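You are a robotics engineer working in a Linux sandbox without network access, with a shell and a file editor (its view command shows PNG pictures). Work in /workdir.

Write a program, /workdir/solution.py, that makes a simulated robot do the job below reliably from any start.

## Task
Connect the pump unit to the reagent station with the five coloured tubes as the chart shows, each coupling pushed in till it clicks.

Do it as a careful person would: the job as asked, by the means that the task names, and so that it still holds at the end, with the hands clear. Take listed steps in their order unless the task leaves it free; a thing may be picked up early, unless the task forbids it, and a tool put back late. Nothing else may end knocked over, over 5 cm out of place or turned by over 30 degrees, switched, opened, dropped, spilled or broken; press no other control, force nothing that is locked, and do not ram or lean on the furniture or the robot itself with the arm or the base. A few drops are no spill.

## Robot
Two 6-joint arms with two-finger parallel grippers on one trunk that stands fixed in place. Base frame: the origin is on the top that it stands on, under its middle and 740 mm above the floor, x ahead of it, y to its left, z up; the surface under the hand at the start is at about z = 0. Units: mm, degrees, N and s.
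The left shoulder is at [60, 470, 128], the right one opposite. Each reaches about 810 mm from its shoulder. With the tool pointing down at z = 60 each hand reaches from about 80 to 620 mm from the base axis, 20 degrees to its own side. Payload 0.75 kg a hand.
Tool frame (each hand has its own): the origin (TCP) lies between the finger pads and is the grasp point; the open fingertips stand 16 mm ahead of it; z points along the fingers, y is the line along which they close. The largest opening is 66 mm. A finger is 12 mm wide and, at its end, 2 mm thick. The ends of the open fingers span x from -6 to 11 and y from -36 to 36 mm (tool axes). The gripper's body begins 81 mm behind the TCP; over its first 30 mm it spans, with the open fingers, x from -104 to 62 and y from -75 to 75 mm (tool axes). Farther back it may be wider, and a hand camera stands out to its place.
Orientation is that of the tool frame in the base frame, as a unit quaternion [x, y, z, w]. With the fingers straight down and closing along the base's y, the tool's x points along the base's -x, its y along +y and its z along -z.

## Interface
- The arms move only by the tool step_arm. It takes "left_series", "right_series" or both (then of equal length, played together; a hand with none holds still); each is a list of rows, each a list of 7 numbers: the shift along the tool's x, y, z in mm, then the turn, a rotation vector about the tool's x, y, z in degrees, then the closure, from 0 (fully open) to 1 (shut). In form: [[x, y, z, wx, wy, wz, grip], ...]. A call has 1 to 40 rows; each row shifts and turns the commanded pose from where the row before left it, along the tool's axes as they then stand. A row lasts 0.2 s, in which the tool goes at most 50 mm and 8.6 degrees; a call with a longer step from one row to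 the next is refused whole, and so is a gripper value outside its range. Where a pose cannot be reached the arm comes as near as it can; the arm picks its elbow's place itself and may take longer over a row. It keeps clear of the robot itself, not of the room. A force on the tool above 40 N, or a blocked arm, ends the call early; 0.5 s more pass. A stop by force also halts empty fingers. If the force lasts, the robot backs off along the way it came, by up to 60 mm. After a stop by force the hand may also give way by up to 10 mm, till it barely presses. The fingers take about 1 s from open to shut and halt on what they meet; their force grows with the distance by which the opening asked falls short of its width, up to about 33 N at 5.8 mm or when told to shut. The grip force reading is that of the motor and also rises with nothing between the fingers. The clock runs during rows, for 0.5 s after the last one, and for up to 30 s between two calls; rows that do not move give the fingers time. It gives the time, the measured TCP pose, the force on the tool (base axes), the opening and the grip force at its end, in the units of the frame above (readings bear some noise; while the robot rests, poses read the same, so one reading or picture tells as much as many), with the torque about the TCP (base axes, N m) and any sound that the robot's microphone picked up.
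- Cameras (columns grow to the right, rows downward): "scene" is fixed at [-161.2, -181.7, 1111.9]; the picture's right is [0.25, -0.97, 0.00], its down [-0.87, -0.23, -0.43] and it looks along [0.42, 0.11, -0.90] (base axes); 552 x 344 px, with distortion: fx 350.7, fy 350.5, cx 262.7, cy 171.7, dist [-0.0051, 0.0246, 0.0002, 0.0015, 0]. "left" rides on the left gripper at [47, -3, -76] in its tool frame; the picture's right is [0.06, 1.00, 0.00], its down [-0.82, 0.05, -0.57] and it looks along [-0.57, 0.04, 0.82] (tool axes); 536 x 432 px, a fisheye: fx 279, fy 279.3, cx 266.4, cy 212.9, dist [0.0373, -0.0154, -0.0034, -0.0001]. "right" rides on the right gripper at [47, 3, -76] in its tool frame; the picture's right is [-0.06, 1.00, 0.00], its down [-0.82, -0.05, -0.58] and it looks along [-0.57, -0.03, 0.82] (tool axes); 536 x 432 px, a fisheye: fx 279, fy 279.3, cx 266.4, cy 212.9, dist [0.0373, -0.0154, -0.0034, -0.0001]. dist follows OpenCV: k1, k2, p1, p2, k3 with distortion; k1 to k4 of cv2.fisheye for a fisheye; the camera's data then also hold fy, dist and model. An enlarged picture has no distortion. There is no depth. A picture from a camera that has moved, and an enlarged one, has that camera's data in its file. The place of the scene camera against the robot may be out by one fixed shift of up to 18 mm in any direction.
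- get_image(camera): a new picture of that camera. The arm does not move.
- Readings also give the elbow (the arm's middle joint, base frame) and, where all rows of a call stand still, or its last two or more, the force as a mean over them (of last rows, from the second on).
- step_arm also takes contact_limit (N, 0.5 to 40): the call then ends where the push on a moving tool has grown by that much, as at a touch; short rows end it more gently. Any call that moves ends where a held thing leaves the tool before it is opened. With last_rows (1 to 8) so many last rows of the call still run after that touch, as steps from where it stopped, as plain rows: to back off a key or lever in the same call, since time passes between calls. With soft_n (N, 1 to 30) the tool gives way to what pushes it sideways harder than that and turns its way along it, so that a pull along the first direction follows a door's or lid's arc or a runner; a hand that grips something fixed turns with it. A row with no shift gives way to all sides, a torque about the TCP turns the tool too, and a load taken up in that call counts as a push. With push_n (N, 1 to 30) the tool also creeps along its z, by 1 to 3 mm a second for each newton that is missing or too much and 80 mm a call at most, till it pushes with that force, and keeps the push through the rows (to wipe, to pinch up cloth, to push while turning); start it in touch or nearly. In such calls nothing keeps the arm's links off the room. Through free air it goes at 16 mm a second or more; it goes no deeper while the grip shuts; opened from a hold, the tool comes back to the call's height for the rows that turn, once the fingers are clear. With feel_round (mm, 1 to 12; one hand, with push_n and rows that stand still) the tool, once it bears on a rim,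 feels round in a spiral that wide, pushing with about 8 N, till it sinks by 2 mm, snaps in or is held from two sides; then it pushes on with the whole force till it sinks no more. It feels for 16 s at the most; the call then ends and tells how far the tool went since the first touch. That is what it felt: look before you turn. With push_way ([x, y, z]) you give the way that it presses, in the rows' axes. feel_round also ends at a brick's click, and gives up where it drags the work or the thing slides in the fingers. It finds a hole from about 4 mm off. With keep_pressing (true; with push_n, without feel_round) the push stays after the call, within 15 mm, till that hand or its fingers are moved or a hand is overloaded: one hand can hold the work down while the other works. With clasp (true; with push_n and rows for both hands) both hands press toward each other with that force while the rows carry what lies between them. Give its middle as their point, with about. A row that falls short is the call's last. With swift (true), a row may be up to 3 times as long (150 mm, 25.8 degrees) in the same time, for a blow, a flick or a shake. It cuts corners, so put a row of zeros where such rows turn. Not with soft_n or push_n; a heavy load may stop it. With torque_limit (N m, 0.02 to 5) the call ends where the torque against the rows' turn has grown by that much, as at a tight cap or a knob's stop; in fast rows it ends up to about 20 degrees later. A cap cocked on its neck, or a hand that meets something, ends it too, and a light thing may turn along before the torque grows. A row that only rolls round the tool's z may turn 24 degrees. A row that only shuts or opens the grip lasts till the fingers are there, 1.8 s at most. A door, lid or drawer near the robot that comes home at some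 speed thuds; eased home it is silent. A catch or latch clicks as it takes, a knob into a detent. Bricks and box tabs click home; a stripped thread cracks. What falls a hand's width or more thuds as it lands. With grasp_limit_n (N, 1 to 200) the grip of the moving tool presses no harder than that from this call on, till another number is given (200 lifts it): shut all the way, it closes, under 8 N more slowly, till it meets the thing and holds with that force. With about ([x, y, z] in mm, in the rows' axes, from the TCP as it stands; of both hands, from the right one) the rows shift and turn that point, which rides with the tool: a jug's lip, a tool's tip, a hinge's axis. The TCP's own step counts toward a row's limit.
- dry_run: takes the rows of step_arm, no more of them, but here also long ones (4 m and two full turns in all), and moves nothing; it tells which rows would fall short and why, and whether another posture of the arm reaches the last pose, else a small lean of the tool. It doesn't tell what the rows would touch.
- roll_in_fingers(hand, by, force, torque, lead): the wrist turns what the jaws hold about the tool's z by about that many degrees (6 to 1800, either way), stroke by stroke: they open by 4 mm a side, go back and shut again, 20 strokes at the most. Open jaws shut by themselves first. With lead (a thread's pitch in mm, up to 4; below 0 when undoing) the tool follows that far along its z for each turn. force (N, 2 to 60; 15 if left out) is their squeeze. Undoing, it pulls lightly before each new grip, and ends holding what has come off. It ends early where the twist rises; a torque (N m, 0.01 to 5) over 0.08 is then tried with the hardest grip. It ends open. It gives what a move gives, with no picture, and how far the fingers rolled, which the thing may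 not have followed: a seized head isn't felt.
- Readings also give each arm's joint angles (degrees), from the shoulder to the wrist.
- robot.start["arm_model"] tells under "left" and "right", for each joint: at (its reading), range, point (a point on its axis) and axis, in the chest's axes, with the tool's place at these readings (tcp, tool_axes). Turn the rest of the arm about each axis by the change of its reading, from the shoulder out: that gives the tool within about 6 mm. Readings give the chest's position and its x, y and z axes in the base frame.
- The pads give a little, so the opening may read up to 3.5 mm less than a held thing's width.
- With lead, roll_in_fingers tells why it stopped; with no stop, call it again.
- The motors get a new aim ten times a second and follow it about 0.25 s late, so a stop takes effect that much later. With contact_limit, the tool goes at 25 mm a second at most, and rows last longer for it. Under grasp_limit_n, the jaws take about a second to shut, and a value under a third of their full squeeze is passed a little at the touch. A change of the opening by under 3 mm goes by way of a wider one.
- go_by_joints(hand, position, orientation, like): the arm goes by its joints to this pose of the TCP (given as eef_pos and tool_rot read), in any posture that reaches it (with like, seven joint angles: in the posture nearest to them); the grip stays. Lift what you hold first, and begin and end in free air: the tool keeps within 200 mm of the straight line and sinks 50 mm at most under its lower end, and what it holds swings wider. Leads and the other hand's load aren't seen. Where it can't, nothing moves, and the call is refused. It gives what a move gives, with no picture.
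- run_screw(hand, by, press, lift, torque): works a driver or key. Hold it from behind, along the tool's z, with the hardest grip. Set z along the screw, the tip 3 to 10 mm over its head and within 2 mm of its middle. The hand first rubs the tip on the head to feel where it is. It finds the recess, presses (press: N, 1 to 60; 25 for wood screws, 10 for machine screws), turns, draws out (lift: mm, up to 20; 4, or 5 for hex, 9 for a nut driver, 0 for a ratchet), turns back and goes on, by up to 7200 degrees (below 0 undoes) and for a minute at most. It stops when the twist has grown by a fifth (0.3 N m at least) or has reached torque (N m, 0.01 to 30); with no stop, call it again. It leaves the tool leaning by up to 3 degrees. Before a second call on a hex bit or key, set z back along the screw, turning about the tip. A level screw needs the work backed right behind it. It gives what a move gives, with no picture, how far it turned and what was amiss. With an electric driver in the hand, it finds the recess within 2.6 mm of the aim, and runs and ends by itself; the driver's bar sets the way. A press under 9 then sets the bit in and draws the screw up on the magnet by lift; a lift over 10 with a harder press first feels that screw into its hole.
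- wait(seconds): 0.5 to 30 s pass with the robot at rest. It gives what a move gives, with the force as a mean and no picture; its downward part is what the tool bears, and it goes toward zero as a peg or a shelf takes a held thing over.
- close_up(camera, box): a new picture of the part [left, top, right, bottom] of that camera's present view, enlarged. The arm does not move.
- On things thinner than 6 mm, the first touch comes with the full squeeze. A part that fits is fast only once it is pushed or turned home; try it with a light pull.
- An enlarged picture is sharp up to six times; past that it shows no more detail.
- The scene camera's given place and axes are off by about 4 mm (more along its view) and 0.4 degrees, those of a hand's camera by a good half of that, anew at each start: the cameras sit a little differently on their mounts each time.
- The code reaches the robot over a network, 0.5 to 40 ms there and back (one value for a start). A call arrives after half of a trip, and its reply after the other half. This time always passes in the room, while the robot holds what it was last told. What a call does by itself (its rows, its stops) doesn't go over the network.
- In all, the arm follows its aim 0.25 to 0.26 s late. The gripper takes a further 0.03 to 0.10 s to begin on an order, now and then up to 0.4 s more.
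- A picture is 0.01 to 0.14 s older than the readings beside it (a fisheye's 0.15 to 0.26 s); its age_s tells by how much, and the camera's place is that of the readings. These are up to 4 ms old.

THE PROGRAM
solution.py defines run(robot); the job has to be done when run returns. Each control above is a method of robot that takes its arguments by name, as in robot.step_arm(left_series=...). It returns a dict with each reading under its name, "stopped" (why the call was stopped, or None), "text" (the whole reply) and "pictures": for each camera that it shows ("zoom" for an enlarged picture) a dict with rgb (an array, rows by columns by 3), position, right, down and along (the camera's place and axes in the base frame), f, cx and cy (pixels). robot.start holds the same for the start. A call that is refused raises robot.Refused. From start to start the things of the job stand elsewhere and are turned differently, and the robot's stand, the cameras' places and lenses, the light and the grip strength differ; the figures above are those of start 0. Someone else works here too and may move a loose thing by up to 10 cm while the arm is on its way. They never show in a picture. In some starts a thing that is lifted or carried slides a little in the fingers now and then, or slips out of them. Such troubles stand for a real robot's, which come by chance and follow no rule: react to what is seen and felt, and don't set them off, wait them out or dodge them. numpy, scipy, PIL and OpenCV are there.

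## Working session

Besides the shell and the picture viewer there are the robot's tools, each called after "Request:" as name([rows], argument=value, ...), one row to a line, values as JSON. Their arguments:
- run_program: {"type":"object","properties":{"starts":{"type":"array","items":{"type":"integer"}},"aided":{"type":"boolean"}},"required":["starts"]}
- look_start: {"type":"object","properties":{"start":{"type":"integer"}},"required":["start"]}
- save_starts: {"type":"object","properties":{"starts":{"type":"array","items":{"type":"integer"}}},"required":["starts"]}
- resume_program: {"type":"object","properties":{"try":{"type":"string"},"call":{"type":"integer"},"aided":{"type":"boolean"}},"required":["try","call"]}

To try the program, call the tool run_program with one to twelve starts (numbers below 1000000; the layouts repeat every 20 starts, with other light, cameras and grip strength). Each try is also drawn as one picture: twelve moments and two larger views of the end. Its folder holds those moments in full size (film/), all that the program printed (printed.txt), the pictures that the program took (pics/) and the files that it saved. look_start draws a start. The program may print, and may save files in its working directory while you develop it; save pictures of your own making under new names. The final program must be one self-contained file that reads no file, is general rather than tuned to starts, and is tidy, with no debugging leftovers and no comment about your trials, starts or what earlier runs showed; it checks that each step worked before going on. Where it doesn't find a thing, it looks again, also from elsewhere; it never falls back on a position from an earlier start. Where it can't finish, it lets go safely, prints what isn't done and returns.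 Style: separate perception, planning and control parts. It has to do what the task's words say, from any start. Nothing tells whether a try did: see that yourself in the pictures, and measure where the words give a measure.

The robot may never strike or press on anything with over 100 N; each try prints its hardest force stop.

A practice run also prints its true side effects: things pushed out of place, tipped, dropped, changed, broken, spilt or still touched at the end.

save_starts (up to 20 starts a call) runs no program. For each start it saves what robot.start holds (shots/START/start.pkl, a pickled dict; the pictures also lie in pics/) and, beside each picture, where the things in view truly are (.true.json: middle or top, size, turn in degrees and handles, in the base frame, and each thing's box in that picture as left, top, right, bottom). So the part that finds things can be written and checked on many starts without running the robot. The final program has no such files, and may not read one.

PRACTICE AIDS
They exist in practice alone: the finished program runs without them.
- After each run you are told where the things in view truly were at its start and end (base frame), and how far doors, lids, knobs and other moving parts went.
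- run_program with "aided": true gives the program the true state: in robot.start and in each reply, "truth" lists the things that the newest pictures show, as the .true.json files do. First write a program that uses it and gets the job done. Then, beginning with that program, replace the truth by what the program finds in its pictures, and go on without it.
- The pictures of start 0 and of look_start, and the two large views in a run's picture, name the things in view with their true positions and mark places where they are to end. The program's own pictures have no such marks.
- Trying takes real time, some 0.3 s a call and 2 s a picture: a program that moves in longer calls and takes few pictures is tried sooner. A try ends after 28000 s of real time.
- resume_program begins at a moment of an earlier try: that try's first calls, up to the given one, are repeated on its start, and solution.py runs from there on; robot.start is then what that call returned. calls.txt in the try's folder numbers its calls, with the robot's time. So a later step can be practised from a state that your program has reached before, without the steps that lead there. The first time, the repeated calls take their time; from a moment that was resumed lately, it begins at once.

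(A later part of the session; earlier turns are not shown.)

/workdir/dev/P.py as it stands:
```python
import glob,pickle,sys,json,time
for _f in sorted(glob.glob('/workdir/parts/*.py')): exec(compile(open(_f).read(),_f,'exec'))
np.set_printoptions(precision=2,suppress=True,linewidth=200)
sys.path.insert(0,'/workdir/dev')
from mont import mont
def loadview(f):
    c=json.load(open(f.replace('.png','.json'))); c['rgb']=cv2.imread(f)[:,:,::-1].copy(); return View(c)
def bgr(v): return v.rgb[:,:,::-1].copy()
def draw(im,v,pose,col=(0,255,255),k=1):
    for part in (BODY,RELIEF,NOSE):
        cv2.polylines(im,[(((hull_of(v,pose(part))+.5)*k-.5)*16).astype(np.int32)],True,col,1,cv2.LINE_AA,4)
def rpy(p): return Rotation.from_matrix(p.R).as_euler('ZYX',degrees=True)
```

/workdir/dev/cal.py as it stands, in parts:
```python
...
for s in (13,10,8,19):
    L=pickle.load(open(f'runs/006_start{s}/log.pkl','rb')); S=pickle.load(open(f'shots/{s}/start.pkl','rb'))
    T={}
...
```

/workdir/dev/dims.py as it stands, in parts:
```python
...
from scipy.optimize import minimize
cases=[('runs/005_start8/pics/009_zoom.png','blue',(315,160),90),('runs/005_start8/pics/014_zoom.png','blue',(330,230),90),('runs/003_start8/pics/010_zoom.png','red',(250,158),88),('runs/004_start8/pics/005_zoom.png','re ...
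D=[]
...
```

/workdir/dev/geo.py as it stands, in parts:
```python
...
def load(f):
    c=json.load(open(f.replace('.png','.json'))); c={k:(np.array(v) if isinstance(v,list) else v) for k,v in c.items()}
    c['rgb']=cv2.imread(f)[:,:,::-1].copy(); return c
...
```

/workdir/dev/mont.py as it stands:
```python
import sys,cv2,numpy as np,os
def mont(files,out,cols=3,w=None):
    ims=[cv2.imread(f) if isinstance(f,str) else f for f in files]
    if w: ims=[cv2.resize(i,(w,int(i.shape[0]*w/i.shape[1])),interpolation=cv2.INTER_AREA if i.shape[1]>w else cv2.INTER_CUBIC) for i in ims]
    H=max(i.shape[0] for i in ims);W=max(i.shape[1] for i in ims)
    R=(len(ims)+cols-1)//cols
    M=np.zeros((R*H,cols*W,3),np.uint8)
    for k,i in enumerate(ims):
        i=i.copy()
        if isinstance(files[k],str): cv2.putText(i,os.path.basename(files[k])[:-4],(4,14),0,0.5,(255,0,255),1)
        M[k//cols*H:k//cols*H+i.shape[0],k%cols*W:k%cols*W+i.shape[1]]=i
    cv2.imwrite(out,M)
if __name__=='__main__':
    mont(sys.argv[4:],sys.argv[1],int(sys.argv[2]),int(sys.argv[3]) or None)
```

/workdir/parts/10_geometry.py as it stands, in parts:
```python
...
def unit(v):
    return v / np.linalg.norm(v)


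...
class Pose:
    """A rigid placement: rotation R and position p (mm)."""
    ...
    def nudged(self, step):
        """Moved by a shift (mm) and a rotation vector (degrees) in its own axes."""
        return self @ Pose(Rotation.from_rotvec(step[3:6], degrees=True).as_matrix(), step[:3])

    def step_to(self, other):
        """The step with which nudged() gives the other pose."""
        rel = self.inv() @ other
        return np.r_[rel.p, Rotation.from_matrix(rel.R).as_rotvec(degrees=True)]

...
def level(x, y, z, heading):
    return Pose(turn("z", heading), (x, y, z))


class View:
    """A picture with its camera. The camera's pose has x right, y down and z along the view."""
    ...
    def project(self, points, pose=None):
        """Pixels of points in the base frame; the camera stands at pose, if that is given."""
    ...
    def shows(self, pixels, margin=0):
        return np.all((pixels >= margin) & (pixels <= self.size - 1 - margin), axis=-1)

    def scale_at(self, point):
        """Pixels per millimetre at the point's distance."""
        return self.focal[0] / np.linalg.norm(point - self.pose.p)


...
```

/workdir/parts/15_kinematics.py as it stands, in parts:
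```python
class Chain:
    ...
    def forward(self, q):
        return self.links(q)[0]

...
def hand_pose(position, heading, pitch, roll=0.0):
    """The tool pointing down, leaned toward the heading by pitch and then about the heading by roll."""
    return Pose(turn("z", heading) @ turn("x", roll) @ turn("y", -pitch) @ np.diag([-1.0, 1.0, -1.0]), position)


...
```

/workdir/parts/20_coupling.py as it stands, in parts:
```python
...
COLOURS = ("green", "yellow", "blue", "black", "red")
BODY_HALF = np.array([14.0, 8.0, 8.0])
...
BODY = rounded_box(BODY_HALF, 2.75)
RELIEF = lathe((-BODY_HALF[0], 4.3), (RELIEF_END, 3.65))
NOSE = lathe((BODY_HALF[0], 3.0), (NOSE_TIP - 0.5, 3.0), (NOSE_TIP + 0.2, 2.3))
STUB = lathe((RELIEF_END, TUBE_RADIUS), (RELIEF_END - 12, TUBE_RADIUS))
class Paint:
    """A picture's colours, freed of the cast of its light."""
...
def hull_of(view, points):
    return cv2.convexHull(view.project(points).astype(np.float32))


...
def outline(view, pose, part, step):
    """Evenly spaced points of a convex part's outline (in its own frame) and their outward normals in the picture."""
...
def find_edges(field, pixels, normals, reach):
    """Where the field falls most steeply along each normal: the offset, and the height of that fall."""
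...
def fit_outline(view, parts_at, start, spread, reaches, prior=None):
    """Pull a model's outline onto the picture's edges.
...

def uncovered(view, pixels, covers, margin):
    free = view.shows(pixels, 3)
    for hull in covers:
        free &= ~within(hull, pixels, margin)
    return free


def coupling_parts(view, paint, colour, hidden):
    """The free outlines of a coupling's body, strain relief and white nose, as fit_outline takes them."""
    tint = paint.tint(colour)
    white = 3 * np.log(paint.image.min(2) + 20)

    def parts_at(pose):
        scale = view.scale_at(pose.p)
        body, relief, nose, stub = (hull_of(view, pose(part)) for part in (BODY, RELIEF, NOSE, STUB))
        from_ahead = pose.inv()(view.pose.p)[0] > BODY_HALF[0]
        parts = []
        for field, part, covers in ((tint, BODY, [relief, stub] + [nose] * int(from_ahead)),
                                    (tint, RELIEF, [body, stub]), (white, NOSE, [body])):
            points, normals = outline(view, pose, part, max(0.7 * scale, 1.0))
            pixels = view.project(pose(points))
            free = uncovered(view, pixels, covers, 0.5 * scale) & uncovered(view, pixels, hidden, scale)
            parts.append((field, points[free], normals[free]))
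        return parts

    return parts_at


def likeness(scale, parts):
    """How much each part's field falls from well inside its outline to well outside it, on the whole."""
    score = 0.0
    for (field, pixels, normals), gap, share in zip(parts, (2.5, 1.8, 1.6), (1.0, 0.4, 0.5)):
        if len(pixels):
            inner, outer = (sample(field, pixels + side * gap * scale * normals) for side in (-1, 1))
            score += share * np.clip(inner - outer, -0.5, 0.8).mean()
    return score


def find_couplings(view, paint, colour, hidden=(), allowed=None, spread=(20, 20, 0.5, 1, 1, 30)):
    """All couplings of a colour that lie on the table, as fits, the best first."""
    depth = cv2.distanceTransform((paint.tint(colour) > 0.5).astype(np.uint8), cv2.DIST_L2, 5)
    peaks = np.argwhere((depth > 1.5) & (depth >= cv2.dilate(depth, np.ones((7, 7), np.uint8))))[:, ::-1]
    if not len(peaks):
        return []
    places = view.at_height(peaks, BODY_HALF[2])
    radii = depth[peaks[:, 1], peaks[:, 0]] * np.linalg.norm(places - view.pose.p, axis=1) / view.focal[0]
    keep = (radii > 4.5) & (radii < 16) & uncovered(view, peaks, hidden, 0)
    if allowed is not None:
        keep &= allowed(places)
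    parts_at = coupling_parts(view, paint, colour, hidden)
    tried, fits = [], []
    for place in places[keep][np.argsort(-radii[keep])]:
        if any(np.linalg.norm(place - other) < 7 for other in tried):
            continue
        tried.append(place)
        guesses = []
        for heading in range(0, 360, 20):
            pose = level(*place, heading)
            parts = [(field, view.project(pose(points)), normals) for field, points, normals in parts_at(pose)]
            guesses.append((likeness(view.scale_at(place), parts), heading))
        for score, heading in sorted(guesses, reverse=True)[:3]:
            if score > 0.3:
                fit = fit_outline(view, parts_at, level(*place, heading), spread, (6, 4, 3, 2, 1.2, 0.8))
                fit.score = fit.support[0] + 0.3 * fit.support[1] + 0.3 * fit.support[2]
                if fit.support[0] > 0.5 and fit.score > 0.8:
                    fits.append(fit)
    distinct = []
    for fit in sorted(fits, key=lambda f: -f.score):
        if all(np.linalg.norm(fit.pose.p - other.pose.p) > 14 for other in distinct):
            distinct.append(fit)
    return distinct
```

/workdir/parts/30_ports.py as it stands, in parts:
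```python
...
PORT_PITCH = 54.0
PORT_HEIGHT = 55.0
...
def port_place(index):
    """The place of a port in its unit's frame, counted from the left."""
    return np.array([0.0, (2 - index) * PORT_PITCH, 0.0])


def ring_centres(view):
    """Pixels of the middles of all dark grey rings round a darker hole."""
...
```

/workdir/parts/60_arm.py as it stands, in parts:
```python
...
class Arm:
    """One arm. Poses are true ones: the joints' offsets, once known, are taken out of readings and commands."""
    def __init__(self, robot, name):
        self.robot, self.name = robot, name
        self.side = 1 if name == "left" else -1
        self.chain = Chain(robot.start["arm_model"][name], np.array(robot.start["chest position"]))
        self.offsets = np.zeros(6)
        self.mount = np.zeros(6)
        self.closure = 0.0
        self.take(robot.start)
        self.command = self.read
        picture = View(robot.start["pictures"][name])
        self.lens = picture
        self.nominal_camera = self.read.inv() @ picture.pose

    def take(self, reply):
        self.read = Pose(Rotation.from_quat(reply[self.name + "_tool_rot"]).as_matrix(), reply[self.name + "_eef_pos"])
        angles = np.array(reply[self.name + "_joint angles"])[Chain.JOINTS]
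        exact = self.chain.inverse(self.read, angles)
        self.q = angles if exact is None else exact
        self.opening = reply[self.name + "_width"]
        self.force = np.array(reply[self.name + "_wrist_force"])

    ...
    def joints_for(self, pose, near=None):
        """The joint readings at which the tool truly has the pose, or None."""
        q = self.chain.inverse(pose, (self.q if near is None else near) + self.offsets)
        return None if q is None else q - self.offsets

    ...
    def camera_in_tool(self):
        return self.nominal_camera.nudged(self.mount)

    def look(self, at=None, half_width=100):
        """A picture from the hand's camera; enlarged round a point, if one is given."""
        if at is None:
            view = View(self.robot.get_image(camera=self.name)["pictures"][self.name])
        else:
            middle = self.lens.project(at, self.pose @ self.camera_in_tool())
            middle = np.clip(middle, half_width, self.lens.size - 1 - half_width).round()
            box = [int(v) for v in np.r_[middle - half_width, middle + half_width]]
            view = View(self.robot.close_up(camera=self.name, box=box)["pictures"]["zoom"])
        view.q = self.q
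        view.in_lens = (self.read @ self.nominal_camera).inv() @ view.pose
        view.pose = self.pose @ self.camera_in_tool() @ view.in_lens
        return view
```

View /workdir/v/m.png

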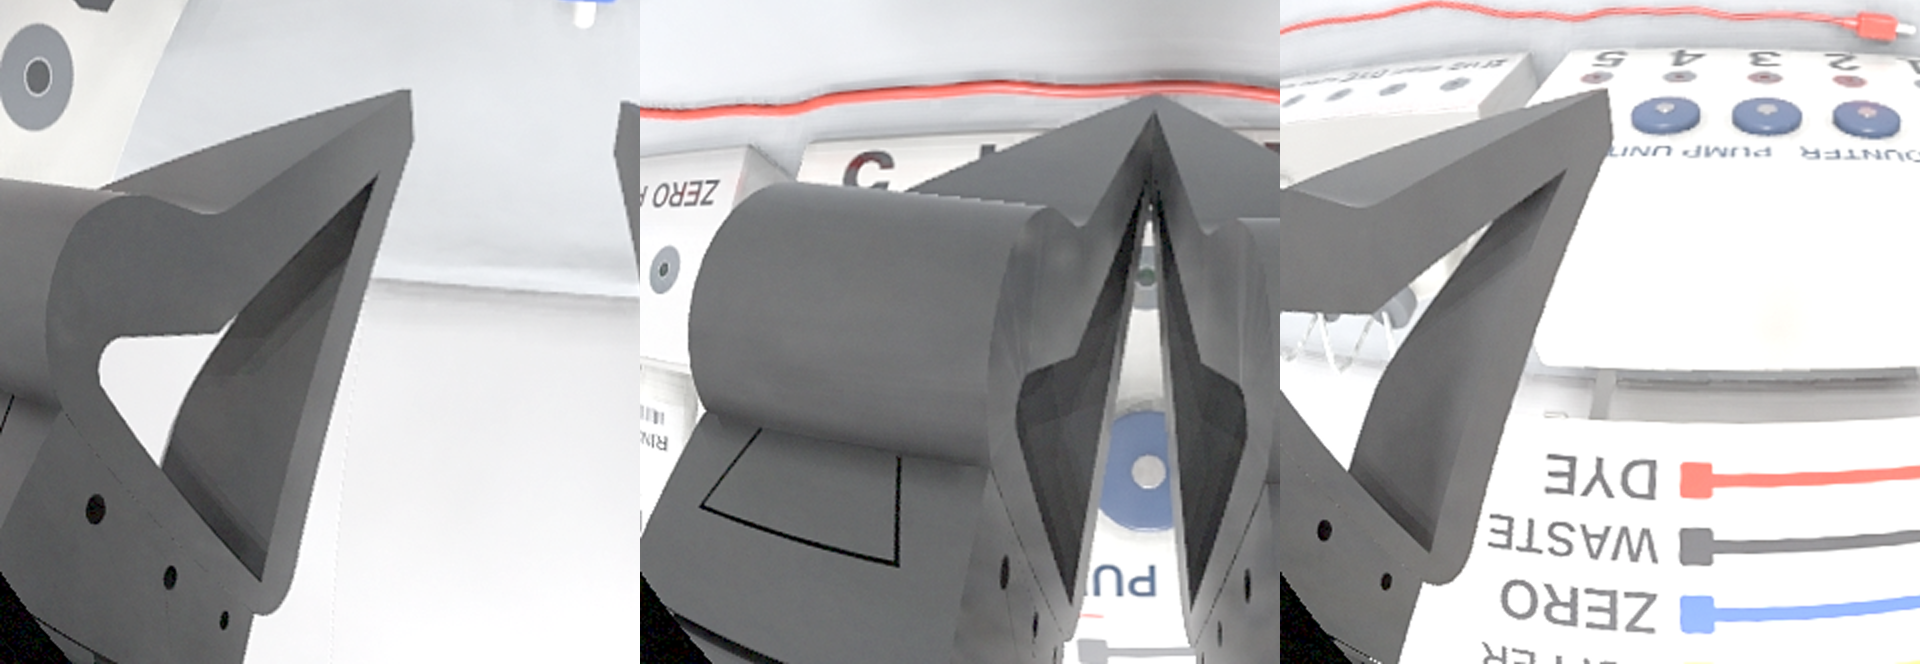

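```bash
cd /workdir; python3 - <<'EOF'
import sys; sys.path.insert(0,'/workdir/dev')
from P import *
def mk(d):
    v=View.__new__(View); v.__dict__=dict(d); v.pose=Pose(**d['pose']); return v
V=[(mk(d),w) for d,w in pickle.load(open('dev/fing.pkl','rb'))]
pts={'tipnear':[(411,90),None,(327,89)],'tipfar':[(413,140),None,(332,136)],'apex':[(377,176),(505,190),(286,169)],'holebot':[(262,580),(432,603),(150,551)],'basefar':[(290,595),None,(188,565)],'valley':[(218,213),(440,226),(85,206)],'bump':[(140,196),(405,207),None],'screw':[(170,577),(365,573),(45,530)]}
for n,o in pts.items():
    def res(x):
        return np.concatenate([v.project(x-[0,w/2,0])-((np.array(p)+[0,200]+.5)/2-.5) for (v,w),p in zip(V,o) if p])
    r=least_squares(res,np.zeros(3)); print(n,r.x,r.fun.round(1))
EOF
```

```text
tipnear [11.52 -3.91 12.92] [ 0.  -0.5  0.   0.5]
tipfar [ 2.38 -3.81 12.3 ] [ 0.  -0.9 -0.   1. ]
apex [ 6.02 -4.74 -7.84] [ 1.6  0.5 -0.6 -3.8 -1.1  3.4]
holebot [-12.17  -9.8  -59.24] [ 1.1 -0.3 -0.5  1.1 -0.4 -0.9]
basefar [-23.41 -10.66 -57.04] [ 0.3 -1.4 -0.4  1.4]
valley [ 23.36  -8.38 -43.26] [ 0.5  0.2 -0.1 -1.3 -0.5  1.4]
bump [ 29.59  -9.09 -50.63] [-0.   0.3  0.  -0.3]
screw [  0.34 -13.85 -63.12] [ 0.4 -9.2 -1.1 13.9  4.5 -6.4]
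```

```bash
cd /workdir; cat > dev/fing.py <<'EOF'
import sys; sys.path.insert(0,'/workdir/dev')
from P import *
O=[]
def add(key,pic,r,h):
    v=View(pic); v.pose=Pose(Rotation.from_quat(r[h+'_tool_rot']).as_matrix(),r[h+'_eef_pos']).inv()@v.pose
    O.append((key,v,r[h+'_width'],-np.log(Paint(v.rgb).value+5)))
for s in range(20):
    S=pickle.load(open(f'shots/{s}/start.pkl','rb'))
    for h in ('left','right'): add((s,h),S['pictures'][h],S,h)
for f,s in [('runs/006_start%d'%s,s) for s in (8,10,13,19)]+[('runs/005_start8',8),('runs/004_start8',8)]:
    n={}
    for e in pickle.load(open(f+'/log.pkl','rb')):
        if e[0]=='go': last=e[4]
        elif e[1]!='scene' and last[e[1]+'_width']>5:
            for k,p in e[2]['pictures'].items():
                kk=(e[1],k,round(last[e[1]+'_width']/10)); n[kk]=n.get(kk,0)+1
                if n[kk]<=2: add((s,e[1]),p,last,e[1])
keys=sorted({o[0] for o in O})
def model(d): return np.array([[d[0],d[1],d[2]],[d[0],d[1]+d[3],d[2]],[d[4],d[1],d[5]],[d[4],d[1]+d[3],d[5]],[d[6],d[7],-43],[d[6],6,-43],[d[8],d[9],-57],[d[8],25,-57]])
def fing(d,w,s): return (model(d)+[0,w/2,0])*[1,s,1]
d=np.array([11,1,13,1.5,2,12.3,23,28,-23,8.]); T=np.zeros((len(keys),3))
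for reach in (14,8,5,3,2,2):
    obs=[]
    for key,v,w,fl in O:
        for s in (1,-1):
            pose=Pose(None,T[keys.index(key)]); sc=v.scale_at(np.zeros(3))
            pts,nr=outline(v,pose,fing(d,w,s),sc*.8); px=v.project(pose(pts)); ok=(pts[:,2]>-18)&v.shows(px,8)
            if ok.sum()<5: continue
            off,h=find_edges(fl,px[ok],nr[ok],reach*sc/3); g=h>.3
            obs.append((keys.index(key),v,w,s,v.rays((px[ok]+off[:,None]*nr[ok])[g]),nr[ok][g],pts[ok][g]))
    # each point stays on its model edge
    M=[]
    for k,v,w,s,rays,nr,pts in obs:
        F=fing(d,w,s); W=np.zeros((len(pts),8))
        best=np.full(len(pts),9e9)
        for i in range(8):
            for j in range(i):
                e=F[j]-F[i]; t=np.clip((pts-F[i])@e/(e@e),0,1); dist=np.linalg.norm(F[i]+t[:,None]*e-pts,axis=1); b=dist<best
                W[b]=0; W[b,i]=1-t[b]; W[b,j]=t[b]; best[b]=dist[b]
        M.append((k,v,w,s,v.project(v.pose(rays*100)),nr,W))
    def res(x):
        t=x[10:].reshape(-1,3)
        return np.r_[np.concatenate([((v.project(W@fing(x,w,s)+t[k])-px)*nr).sum(1)/v.scale_at(np.zeros(3))/.2 for k,v,w,s,px,nr,W in M]),x[10:]/1.5]
    r=least_squares(res,np.r_[d,T.ravel()],loss='soft_l1',max_nfev=6); d=r.x[:10]; T=r.x[10:].reshape(-1,3)
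    print(d,T.std(0),np.median(abs(r.fun))*.2)
print([ (k,T[i].round(1).tolist()) for i,k in enumerate(keys) if k[0] in (8,10,13,19)])
ims=[]
for key,v,w,fl in O[-4:]+O[:2]:
    im=bgr(v)
    for s in (1,-1):
        pts,_=outline(v,Pose(None,T[keys.index(key)]),fing(d,w,s),3)
        for p in v.project(pts+T[keys.index(key)]): cv2.circle(im,tuple(p.round().astype(int)),0,(0,255,255))
    ims.append(im)
mont(ims[1:4],'v/m.png',3)
EOF
python3 dev/fing.py
```

```text
[  9.64  -0.51  12.61   1.29   0.74  12.86  20.59  27.39 -23.42   7.58] [0.8  0.73 0.25] 0.6404445666705115
[  9.84  -0.43  12.68   1.51   0.05  12.87  20.53  27.43 -23.86   6.63] [0.75 0.76 0.25] 0.32402635172059835
[  8.76   0.07  14.85   2.03  -0.87  14.35  20.33  27.86 -25.24   6.68] [1.29 1.18 1.29] 0.17297738937467744
[  8.64   0.11  15.07   2.    -1.01  14.48  20.13  28.07 -25.66   6.78] [1.51 1.37 1.55] 0.1397109344166832
[  8.65   0.12  15.15   1.99  -1.03  14.57  20.1   28.22 -25.9    6.88] [1.56 1.39 1.63] 0.13231312748624657
[  8.67   0.07  15.28   1.96  -1.01  14.71  19.76  29.46 -26.85   7.23] [1.66 1.47 1.74] 0.12147132942833712
[((8, 'left'), [2.4, -3.7, -1.8]), ((8, 'right'), [-0.5, 1.3, -4.1]), ((10, 'left'), [-3.0, -0.1, 3.1]), ((10, 'right'), [-2.4, 1.0, 2.8]), ((13, 'left'), [-1.4, -1.4, -0.5]), ((13, 'right'), [-0.1, -0.5, 0.5]), ((19, 'left'), [-1.2, -0.5, -0.5]), ((19, 'right'), [2.4, 1.5, -0.9])]
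```

View /workdir/v/m.png

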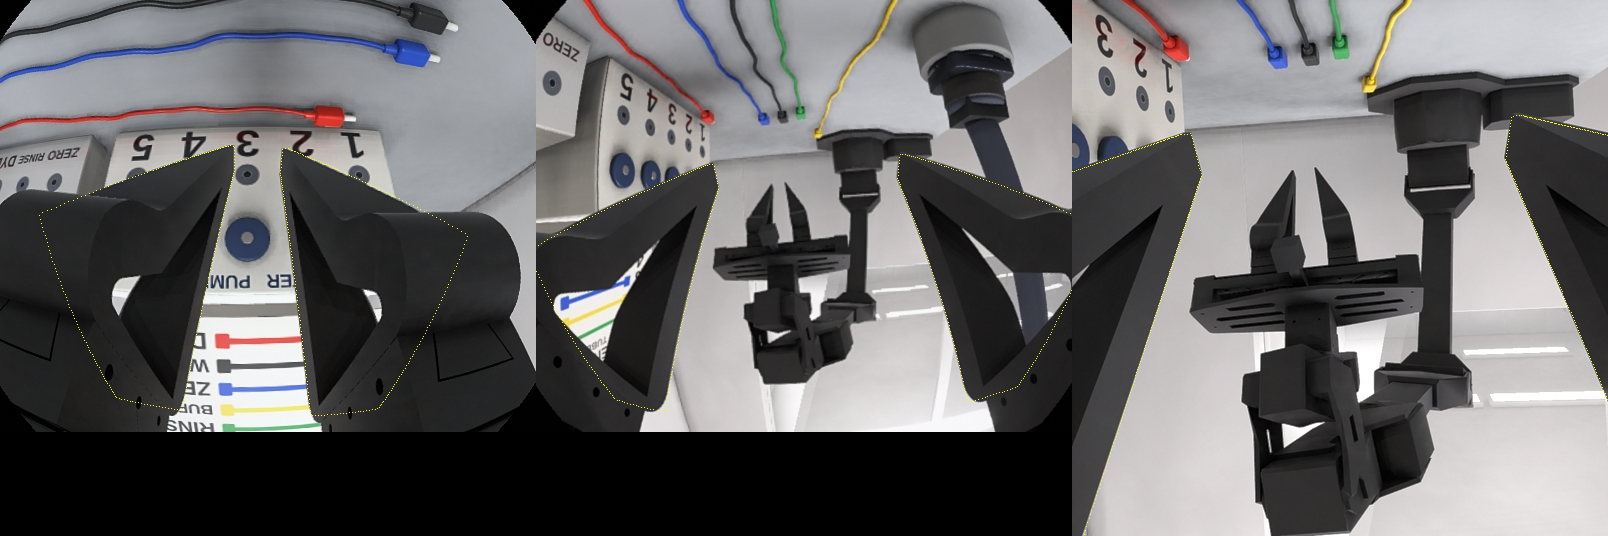

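```bash
cd /workdir; cat > parts/25_fingers.py <<'EOF'
# ---------------------------------------------------------------- perception: the hand's own fingers

FINGER = np.array([[8.7, 0.1, 15.3], [8.7, 2.1, 15.3], [-1, 0.1, 14.7], [-1, 2.1, 14.7],
                   [20, 29, -43], [20, 6, -43], [-26.5, 7.1, -57], [-26.5, 25, -57]])
FINGERTIP = np.array([3.85, 0.0, 15.0])


def fingers(opening):
    """The corners of both fingers in the tool's frame."""
    one = FINGER + [0, max(opening, 0) / 2, 0]
    return [one, one * [1, -1, 1]]


def finger_hulls(view):
    return [hull_of(view, view.tool(finger)) for finger in fingers(view.opening)]


def fingertip_shift(view):
    """How far the fingers stand from where the camera's data put them (tool axes), or None if they do not show."""
    dark = -np.log(Paint(view.rgb).value + 5)

    def parts_at(pose):
        parts = []
        for finger in fingers(view.opening):
            points, normals = outline(view, pose, finger, 0.6 * view.scale_at(pose.p))
            near_tip = (points[:, 2] > -12) & view.shows(view.project(pose(points)), 5)
            parts.append((dark, points[near_tip], normals[near_tip]))
        return parts

    fit = fit_outline(view, parts_at, view.tool, (3, 3, 3, 0.01, 0.01, 0.01), (5, 4, 2.5, 1.5, 0.8, 0.8))
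    return view.tool.step_to(fit.pose)[:3] if min(fit.support) > 0.7 else None
EOF
python3 - <<'EOF'
s=open('/workdir/parts/60_arm.py').read()
s=s.replace("        view.q = self.q\n","        view.q, view.tool, view.opening = self.q, self.pose, self.opening\n")
open('/workdir/parts/60_arm.py','w').write(s)
s=open('/workdir/parts/20_coupling.py').read()
old=s[s.index("                fit.score = "):s.index("    distinct = []")]
s=s.replace(old,'''                fit.score = coupling_score(view, fit)
                if fit.score > 0.6:
                    fits.append(fit)
''')
s=s.replace('def find_couplings(','''def coupling_score(view, fit):
    """The share of a whole coupling's outline that the fit has found in the picture."""
    whole = [len(part) for part in coupling_outlines(view, fit.pose, None)[0]]
    return float(np.average(np.minimum(np.array(fit.count) / np.maximum(whole, 1), 1), weights=(0.6, 0.2, 0.2)))


def find_couplings(''')
old=s[s.index("def coupling_parts"):s.index("def likeness")]
s=s.replace(old,'''def coupling_outlines(view, pose, hidden):
    """Outline points and normals of a coupling's body, strain relief and nose.

    What the hidden outlines or the picture's border cover is left out, unless hidden is None."""
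    scale = view.scale_at(pose.p)
    body, relief, nose, stub = (hull_of(view, pose(part)) for part in (BODY, RELIEF, NOSE, STUB))
    from_ahead = pose.inv()(view.pose.p)[0] > BODY_HALF[0]
    found = []
    for part, covers in ((BODY, [relief, stub] + [nose] * int(from_ahead)), (RELIEF, [body, stub]), (NOSE, [body])):
        points, normals = outline(view, pose, part, max(0.7 * scale, 1.0))
        pixels = view.project(pose(points))
        free = uncovered(pixels, covers, 0.5 * scale)
        if hidden is not None:
            free &= uncovered(pixels, hidden, scale) & view.shows(pixels, 3)
        found.append((points[free], normals[free]))
    return tuple(zip(*found))


def coupling_parts(view, paint, colour, hidden):
    tint = paint.tint(colour)
    fields = (tint, tint, 3 * np.log(paint.image.min(2) + 20))
    return lambda pose: list(zip(fields, *coupling_outlines(view, pose, hidden)))


''')
s=s.replace('''def uncovered(view, pixels, covers, margin):
    free = view.shows(pixels, 3)''','''def uncovered(pixels, covers, margin):
    free = np.ones(len(pixels), bool)''').replace("uncovered(view, peaks, hidden, 0)","uncovered(peaks, hidden, 0)")
open('/workdir/parts/20_coupling.py','w').write(s)
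EOF
cat > parts/40_calibration.py <<'EOF'
# ---------------------------------------------------------------- perception: one frame for all cameras

WORK_AREA = np.array([[-60.0, -530.0], [540.0, 530.0]])
ARM_FEET = np.array([[60.0, 470.0], [60.0, -470.0]])
FOOT_RADIUS = 100.0
POLE_RADIUS = 48.0


def on_open_table(points):
    xy = points[..., :2]
    inside = np.all((xy > WORK_AREA[0]) & (xy < WORK_AREA[1]), axis=-1) & (np.linalg.norm(xy, axis=-1) > POLE_RADIUS)
    return inside & (np.linalg.norm(xy[..., None, :] - ARM_FEET, axis=-1).min(-1) > FOOT_RADIUS - 20)


class Sighting:
    """A thing seen by a camera: its place in that camera's axes, and how sure its distance is."""

    def __init__(self, arm, view, thing, local, distance_known):
        self.arm, self.view, self.thing = arm, view, thing
        self.way, self.distance = unit(local), np.linalg.norm(local)
        self.distance_weight = 1 / (1 + 0.02 * self.distance) if distance_known else 0.0


class Calibration:
    """Finds the joints' offsets, the scene camera's shift and the two units' places from shared sightings."""

    def __init__(self, arms):
        self.arms = arms
        self.scene_shift = np.zeros(6)
        self.couplings = {}
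        self.units = {}
        self.sightings = []
        self.ring_views = []

    def add_view(self, view, arm=None):
        paint = Paint(view.rgb)
        hidden = finger_hulls(view) if arm else ()
        spread = (20, 20, 15, 4, 4, 30) if arm else (20, 20, 0.5, 1, 1, 30)
        for colour in COLOURS:
            for fit in find_couplings(view, paint, colour, hidden, on_open_table, spread)[:2]:
                if fit.score > 0.85:
                    key = (colour, fit.pose.p[1] > 0)
                    self.couplings.setdefault(key, fit.pose.p[:2])
                    self.sightings.append(Sighting(arm, view, key, view.pose.inv()(fit.pose.p), arm is not None))
        if arm:
            self.ring_views.append((arm, view, view.rays(ring_centres(view))))

    def camera(self, arm, view):
        if arm is None:
            return view.given.nudged(self.scene_shift)
        return arm.chain.forward(view.q + arm.offsets) @ arm.camera_in_tool() @ view.in_lens

    def place_of(self, thing):
        if thing in self.couplings:
            return np.r_[self.couplings[thing], BODY_HALF[2]]
        return self.units[thing[0]](port_place(thing[1]))

    def pack(self):
        units = [[*pose.p[:2], pose.heading] for pose in self.units.values()]
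        return np.concatenate([self.scene_shift, *(arm.offsets for arm in self.arms), *self.couplings.values(), *units])

    def unpack(self, x):
        values = iter(x)

        def take(count):
            return np.fromiter(values, float, count)

        self.scene_shift = take(6)
        for arm in self.arms:
            arm.offsets = take(6)
        self.couplings = {key: take(2) for key in self.couplings}
        for name in self.units:
            x, y, heading = take(3)
            self.units[name] = level(x, y, PORT_HEIGHT, heading)

    def misses(self):
        cameras, misses = {}, []
        for s in self.sightings:
            if id(s.view) not in cameras:
                cameras[id(s.view)] = self.camera(s.arm, s.view).inv()
            local = cameras[id(s.view)](self.place_of(s.thing))
            along = local @ s.way
            across = (local - along * s.way) / (0.6 + 0.003 * s.distance if s.arm else 0.6)
            misses.append(across + s.way * (along - s.distance) * s.distance_weight)
        return np.reshape(misses, (-1, 3))

    def adjust(self):
        spread = np.r_[10, 10, 10, 0.4, 0.4, 0.4, np.tile([1.5, 1.0, 1.2, 3.5, 2.0, 2.5], len(self.arms))]
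        start = self.pack()

        def residuals(x):
            self.unpack(x)
            misses = self.misses()
            damped = misses / (1 + (misses**2).sum(1, keepdims=True) / tolerance**2) ** 0.35
            return np.r_[damped.ravel(), x[:len(spread)] / spread, (x - start)[len(spread):] / 100]

        x = start
        for tolerance in (20.0, 2.5):
            x = least_squares(residuals, x, max_nfev=12, diff_step=None, xtol=1e-4).x
        self.unpack(x)

    def find_units(self):
        """Look for two rows of five evenly spaced rings; the left one is the pump's. Tells whether both were found."""
        seen = []
        for arm, view, rays in self.ring_views:
            camera = self.camera(arm, view)
            for ray in rays:
                way = camera.R @ ray
                if way[2] < -0.1:
                    distance = (PORT_HEIGHT - camera.p[2]) / way[2]
                    seen.append((arm, view, ray * distance, camera.p + way * distance))
        rows = port_rows(np.array([s[3] for s in seen]).reshape(-1, 3))
        if len(rows) < 2:
            return False
        self.units = dict(zip(("pump", "station"), sorted(rows[:2], key=lambda row: -row.p[1])))
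        self.sightings = [s for s in self.sightings if s.thing in self.couplings]
        for arm, view, local, place in seen:
            for thing in itertools.product(self.units, range(5)):
                miss = place - self.place_of(thing)
                if abs(miss[1]) < 12 and abs(miss[0]) < 25:
                    self.sightings.append(Sighting(arm, view, thing, local, False))
        return True
EOF
cat >> parts/30_ports.py <<'EOF'


def port_rows(points):
    """The poses of units whose five ports are all among the points, the best supported first."""
    ports = np.array([port_place(k) for k in range(5)])
    guesses = []
    for a, b in itertools.permutations(points, 2):
        span = a - b
        if abs(np.linalg.norm(span) - 4 * PORT_PITCH) < 14 and abs(span[0]) < 0.6 * span[1]:
            pose = level(*(a + b) / 2, np.degrees(np.arctan2(-span[0], span[1])))
            hits = np.linalg.norm((pose.inv()(points)[:, None] - ports) / [12, 7, 7], axis=2) < 1
            if hits.any(0).all():
                guesses.append((hits.sum(), pose))
    rows = []
    for _, pose in sorted(guesses, key=lambda guess: -guess[0]):
        if all(np.linalg.norm(pose.p - other.p) > 5 * PORT_PITCH for other in rows):
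            rows.append(pose)
    return rows
EOF
cat > dev/build.sh <<'EOF'
#!/bin/bash
# usage: build.sh [extra files]  -> solution.py
cd /workdir
python3 - "$@" <<'PY'
import glob,sys
fs=sorted(glob.glob('parts/*.py'))+sys.argv[1:]
open('solution.py','w').write('\n\n\n'.join(open(f).read().strip('\n') for f in fs)+'\n')
PY
python3 -m py_compile solution.py
EOF
chmod +x dev/build.sh
python3 - <<'EOF'
import sys; sys.path.insert(0,'/workdir/dev')
from P import *
class R: start=pickle.load(open('shots/0/start.pkl','rb'))
for h,s in (('left',1),('right',-1)):
  a=Arm(R,h)
  for p,hd,pt in [((300,470,324),0,0),((290,250,170),0,15),((260,120,150),0,30),((230,150,130),70,25),((270,200,130),-30,30),((200,180,130),100,20),((280,0,130),20,30),((150,330,60),90,30),((100,340,80),80,30),((42,338,15),90,30),((250,400,70),90,30),((330,250,75),0,30),((450,0,65),0,30),((280,250,75),0,30),((250,330,75),40,30)]:
    q=a.joints_for(hand_pose((p[0],s*p[1],p[2]),s*hd,pt),np.array([50,0,100,0,90,60+hd])); 
    if s==1: print(p,hd,pt,q if q is None else q.round(),None if q is None else round(470-300*np.sin(np.radians(q[1]))*np.sin(np.radians(q[0]))+45*abs(np.cos(np.radians(q[0])))+22*abs(np.sin(np.radians(q[0])))))
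EOF
```

```text
(300, 470, 324) 0 0 [ -0. -20.  92.  -0. 108.  -0.] 515
(290, 250, 170) 0 15 [ 51. -13. 116. -13.  67.  55.] 567
(260, 120, 150) 0 30 [ 74.   4. 105. -32.  65.  86.] 483
(230, 150, 130) 70 25 [ 71.  15.  92. -16.  92. 143.] 430
(270, 200, 130) -30 30 [ 61. -15. 130. -23.  40.  45.] 577
(200, 180, 130) 100 20 [ 67.   9. 100.  -4.  90. 168.] 466
(280, 0, 130) 20 30 [ 76.  35.  62. -30.  87.  99.] 334
(150, 330, 60) 90 30 [ 69.  -5. 137. -10.  77. 164.] 532
(100, 340, 80) 80 30 [ 84. -13. 140.  -8.  82. 167.] 564
(42, 338, 15) 90 30 [ 94.  -1. 145.   2.  66. 183.] 501
(250, 400, 70) 90 30 [ 42.  -7. 136. -23.  73. 143.] 543
(330, 250, 75) 0 30 [ 52.  -4. 131. -38.  40.  80.] 530
(450, 0, 65) 0 30 [ 58.  46.  55. -28.  65.  67.] 328
(280, 250, 75) 0 30 [ 61.  -8. 137. -39.  44.  88.] 550
(250, 330, 75) 40 30 [ 61. -12. 140. -34.  62. 120.] 564
```

```bash
cd /workdir; ls; ls parts dev runs; wc -l parts/*; cat parts/00_head.py parts/10_geometry.py parts/15_kinematics.py
```

```text
dev
parts
pics
runs
shots
solution.py
start0
v
dev:
P.py
an1.py
base.py
build.sh
cal.pkl
cal.py
cal2.py
dims.py
fing.pkl
fing.py
geo.py
kin0.py
mont.py

parts:
00_head.py
10_geometry.py
15_kinematics.py
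20_coupling.py
25_fingers.py
30_ports.py
40_calibration.py
60_arm.py

runs:
002_start1
003_start8
004_start8
005_start8
006_start10
006_start13
006_start19
006_start8
    8 parts/00_head.py
  114 parts/10_geometry.py
   47 parts/15_kinematics.py
  217 parts/20_coupling.py
   31 parts/25_fingers.py
   54 parts/30_ports.py
  122 parts/40_calibration.py
  119 parts/60_arm.py
  712 total
"""Connect the pump unit to the reagent station with five coloured tubes, as the chart shows."""

import itertools

import cv2
import numpy as np
from scipy.optimize import least_squares
from scipy.spatial.transform import Rotation
# ---------------------------------------------------------------- geometry

UP = np.array([0.0, 0.0, 1.0])


def unit(v):
    return v / np.linalg.norm(v)


def turn(axis, degrees):
    return Rotation.from_euler(axis, degrees, degrees=True).as_matrix()


def wrap(degrees):
    return (degrees + 180.0) % 360.0 - 180.0


class Pose:
    """A rigid placement: rotation R and position p (mm)."""

    def __init__(self, R=None, p=(0, 0, 0)):
        self.R = np.eye(3) if R is None else np.asarray(R, float)
        self.p = np.asarray(p, float)

    def __matmul__(self, other):
        return Pose(self.R @ other.R, self.R @ other.p + self.p)

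    def __call__(self, points):
        return np.asarray(points, float) @ self.R.T + self.p

    def inv(self):
        return Pose(self.R.T, -self.R.T @ self.p)

    def shifted(self, by):
        """Moved along the outer frame's axes."""
        return Pose(self.R, self.p + by)

    def nudged(self, step):
        """Moved by a shift (mm) and a rotation vector (degrees) in its own axes."""
        return self @ Pose(Rotation.from_rotvec(step[3:6], degrees=True).as_matrix(), step[:3])

    def step_to(self, other):
        """The step with which nudged() gives the other pose."""
        rel = self.inv() @ other
        return np.r_[rel.p, Rotation.from_matrix(rel.R).as_rotvec(degrees=True)]

    @property
    def heading(self):
        return float(np.degrees(np.arctan2(self.R[1, 0], self.R[0, 0])))


def level(x, y, z, heading):
    return Pose(turn("z", heading), (x, y, z))


class View:
    """A picture with its camera. The camera's pose has x right, y down and z along the view."""

    def __init__(self, picture):
        self.rgb = picture["rgb"]
        axes = np.column_stack([picture["right"], picture["down"], picture["along"]])
        self.pose = Pose(Rotation.from_matrix(axes).as_matrix(), picture["position"])
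        self.focal = np.array([picture["f"], picture.get("fy", picture["f"])], float)
        self.centre = np.array([picture["cx"], picture["cy"]], float)
        self.fisheye = picture.get("model") == "fisheye"
        self.dist = np.asarray(picture.get("dist", np.zeros(5)), float)
        self.size = np.array(self.rgb.shape[1::-1])

    def project(self, points, pose=None):
        """Pixels of points in the base frame; the camera stands at pose, if that is given."""
        pose = pose or self.pose
        local = (np.asarray(points, float) - pose.p) @ pose.R
        k = self.dist
        if self.fisheye:
            off = np.maximum(np.linalg.norm(local[..., :2], axis=-1, keepdims=True), 1e-9)
            a = np.arctan2(off, local[..., 2:])
            xy = local[..., :2] / off * a * (1 + k[0] * a**2 + k[1] * a**4 + k[2] * a**6 + k[3] * a**8)
        else:
            xy = local[..., :2] / np.maximum(local[..., 2:], 1e-3)
            if k.any():
                x, y = xy[..., 0], xy[..., 1]
                rr = x * x + y * y
                gain = 1 + k[0] * rr + k[1] * rr**2 + k[4] * rr**3
                xy = np.stack([x * gain + 2 * k[2] * x * y + k[3] * (rr + 2 * x * x),
                               y * gain + 2 * k[3] * x * y + k[2] * (rr + 2 * y * y)], -1)
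        return xy * self.focal + self.centre

    def rays(self, pixels):
        """Unit rays through the pixels, in the camera's own axes."""
        xy = ((np.asarray(pixels, float) - self.centre) / self.focal).reshape(-1, 1, 2)
        if self.fisheye:
            xy = cv2.fisheye.undistortPoints(xy, np.eye(3), self.dist[:4])
        elif self.dist.any():
            xy = cv2.undistortPoints(xy, np.eye(3), self.dist)
        rays = np.c_[xy.reshape(-1, 2), np.ones(len(xy))]
        return rays / np.linalg.norm(rays, axis=1, keepdims=True)

    def at_height(self, pixels, z):
        rays = self.rays(pixels) @ self.pose.R.T
        return self.pose.p + rays * ((z - self.pose.p[2]) / np.minimum(rays[:, 2:], -1e-6))

    def shows(self, pixels, margin=0):
        return np.all((pixels >= margin) & (pixels <= self.size - 1 - margin), axis=-1)

    def scale_at(self, point):
        """Pixels per millimetre at the point's distance."""
        return self.focal[0] / np.linalg.norm(point - self.pose.p)


def sample(image, pixels):
    """The image's values at fractional pixels."""
    flat = np.asarray(pixels, np.float32).reshape(-1, pixels.shape[-2], 2)
    values = cv2.remap(image, flat, None, cv2.INTER_LINEAR, borderMode=cv2.BORDER_REPLICATE)
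    return values.reshape(pixels.shape[:-1] + image.shape[2:])
class Chain:
    """One arm's kinematics, from the robot's own model of it."""

    JOINTS = [0, 1, 3, 4, 5, 6]

    def __init__(self, model, chest):
        self.at = np.array(model["at"])[self.JOINTS]
        self.limits = np.array(model["range"])[self.JOINTS]
        self.points = np.array(model["point"])[self.JOINTS] + chest
        self.axes = np.array([unit(np.array(model["axis"][k])) for k in self.JOINTS])
        self.skew = np.array([np.cross(np.eye(3), a) for a in self.axes])
        self.tool = Pose(Rotation.from_matrix(np.array(model["tool_axes"]).T).as_matrix(), model["tcp"] + chest)

    def links(self, q):
        """The tool's pose, and each joint's point and axis."""
        R, p, points, axes = np.eye(3), np.zeros(3), [], []
        for point, axis, K, a in zip(self.points, self.axes, self.skew, np.radians(q - self.at)):
            points.append(R @ point + p)
            axes.append(R @ axis)
            R = R @ (np.eye(3) + np.sin(a) * K + (1 - np.cos(a)) * K @ K)
            p = points[-1] - R @ point
        return Pose(R, p) @ self.tool, np.array(points), np.array(axes)

    def forward(self, q):
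        return self.links(q)[0]

    def inverse(self, pose, near):
        """The joint angles for a pose that follow on from the near ones, or None if it is out of reach."""
        q = np.array(near, float)
        for _ in range(40):
            now, points, axes = self.links(q)
            error = np.r_[pose.p - now.p, 200 * cv2.Rodrigues(pose.R @ now.R.T)[0].ravel()]
            if np.abs(error).max() < 0.01:
                return q
            slopes = np.c_[np.cross(axes, now.p - points), 200 * axes].T
            step = np.degrees(np.linalg.solve(slopes.T @ slopes + np.eye(6), slopes.T @ error))
            q += step * min(1.0, 20 / np.abs(step).max())
        return None


def hand_pose(position, heading, pitch, roll=0.0):
    """The tool pointing down, leaned toward the heading by pitch and then about the heading by roll."""
    return Pose(turn("z", heading) @ turn("x", roll) @ turn("y", -pitch) @ np.diag([-1.0, 1.0, -1.0]), position)


def between(a, b, share):
    return a.nudged(a.step_to(b) * share)
```

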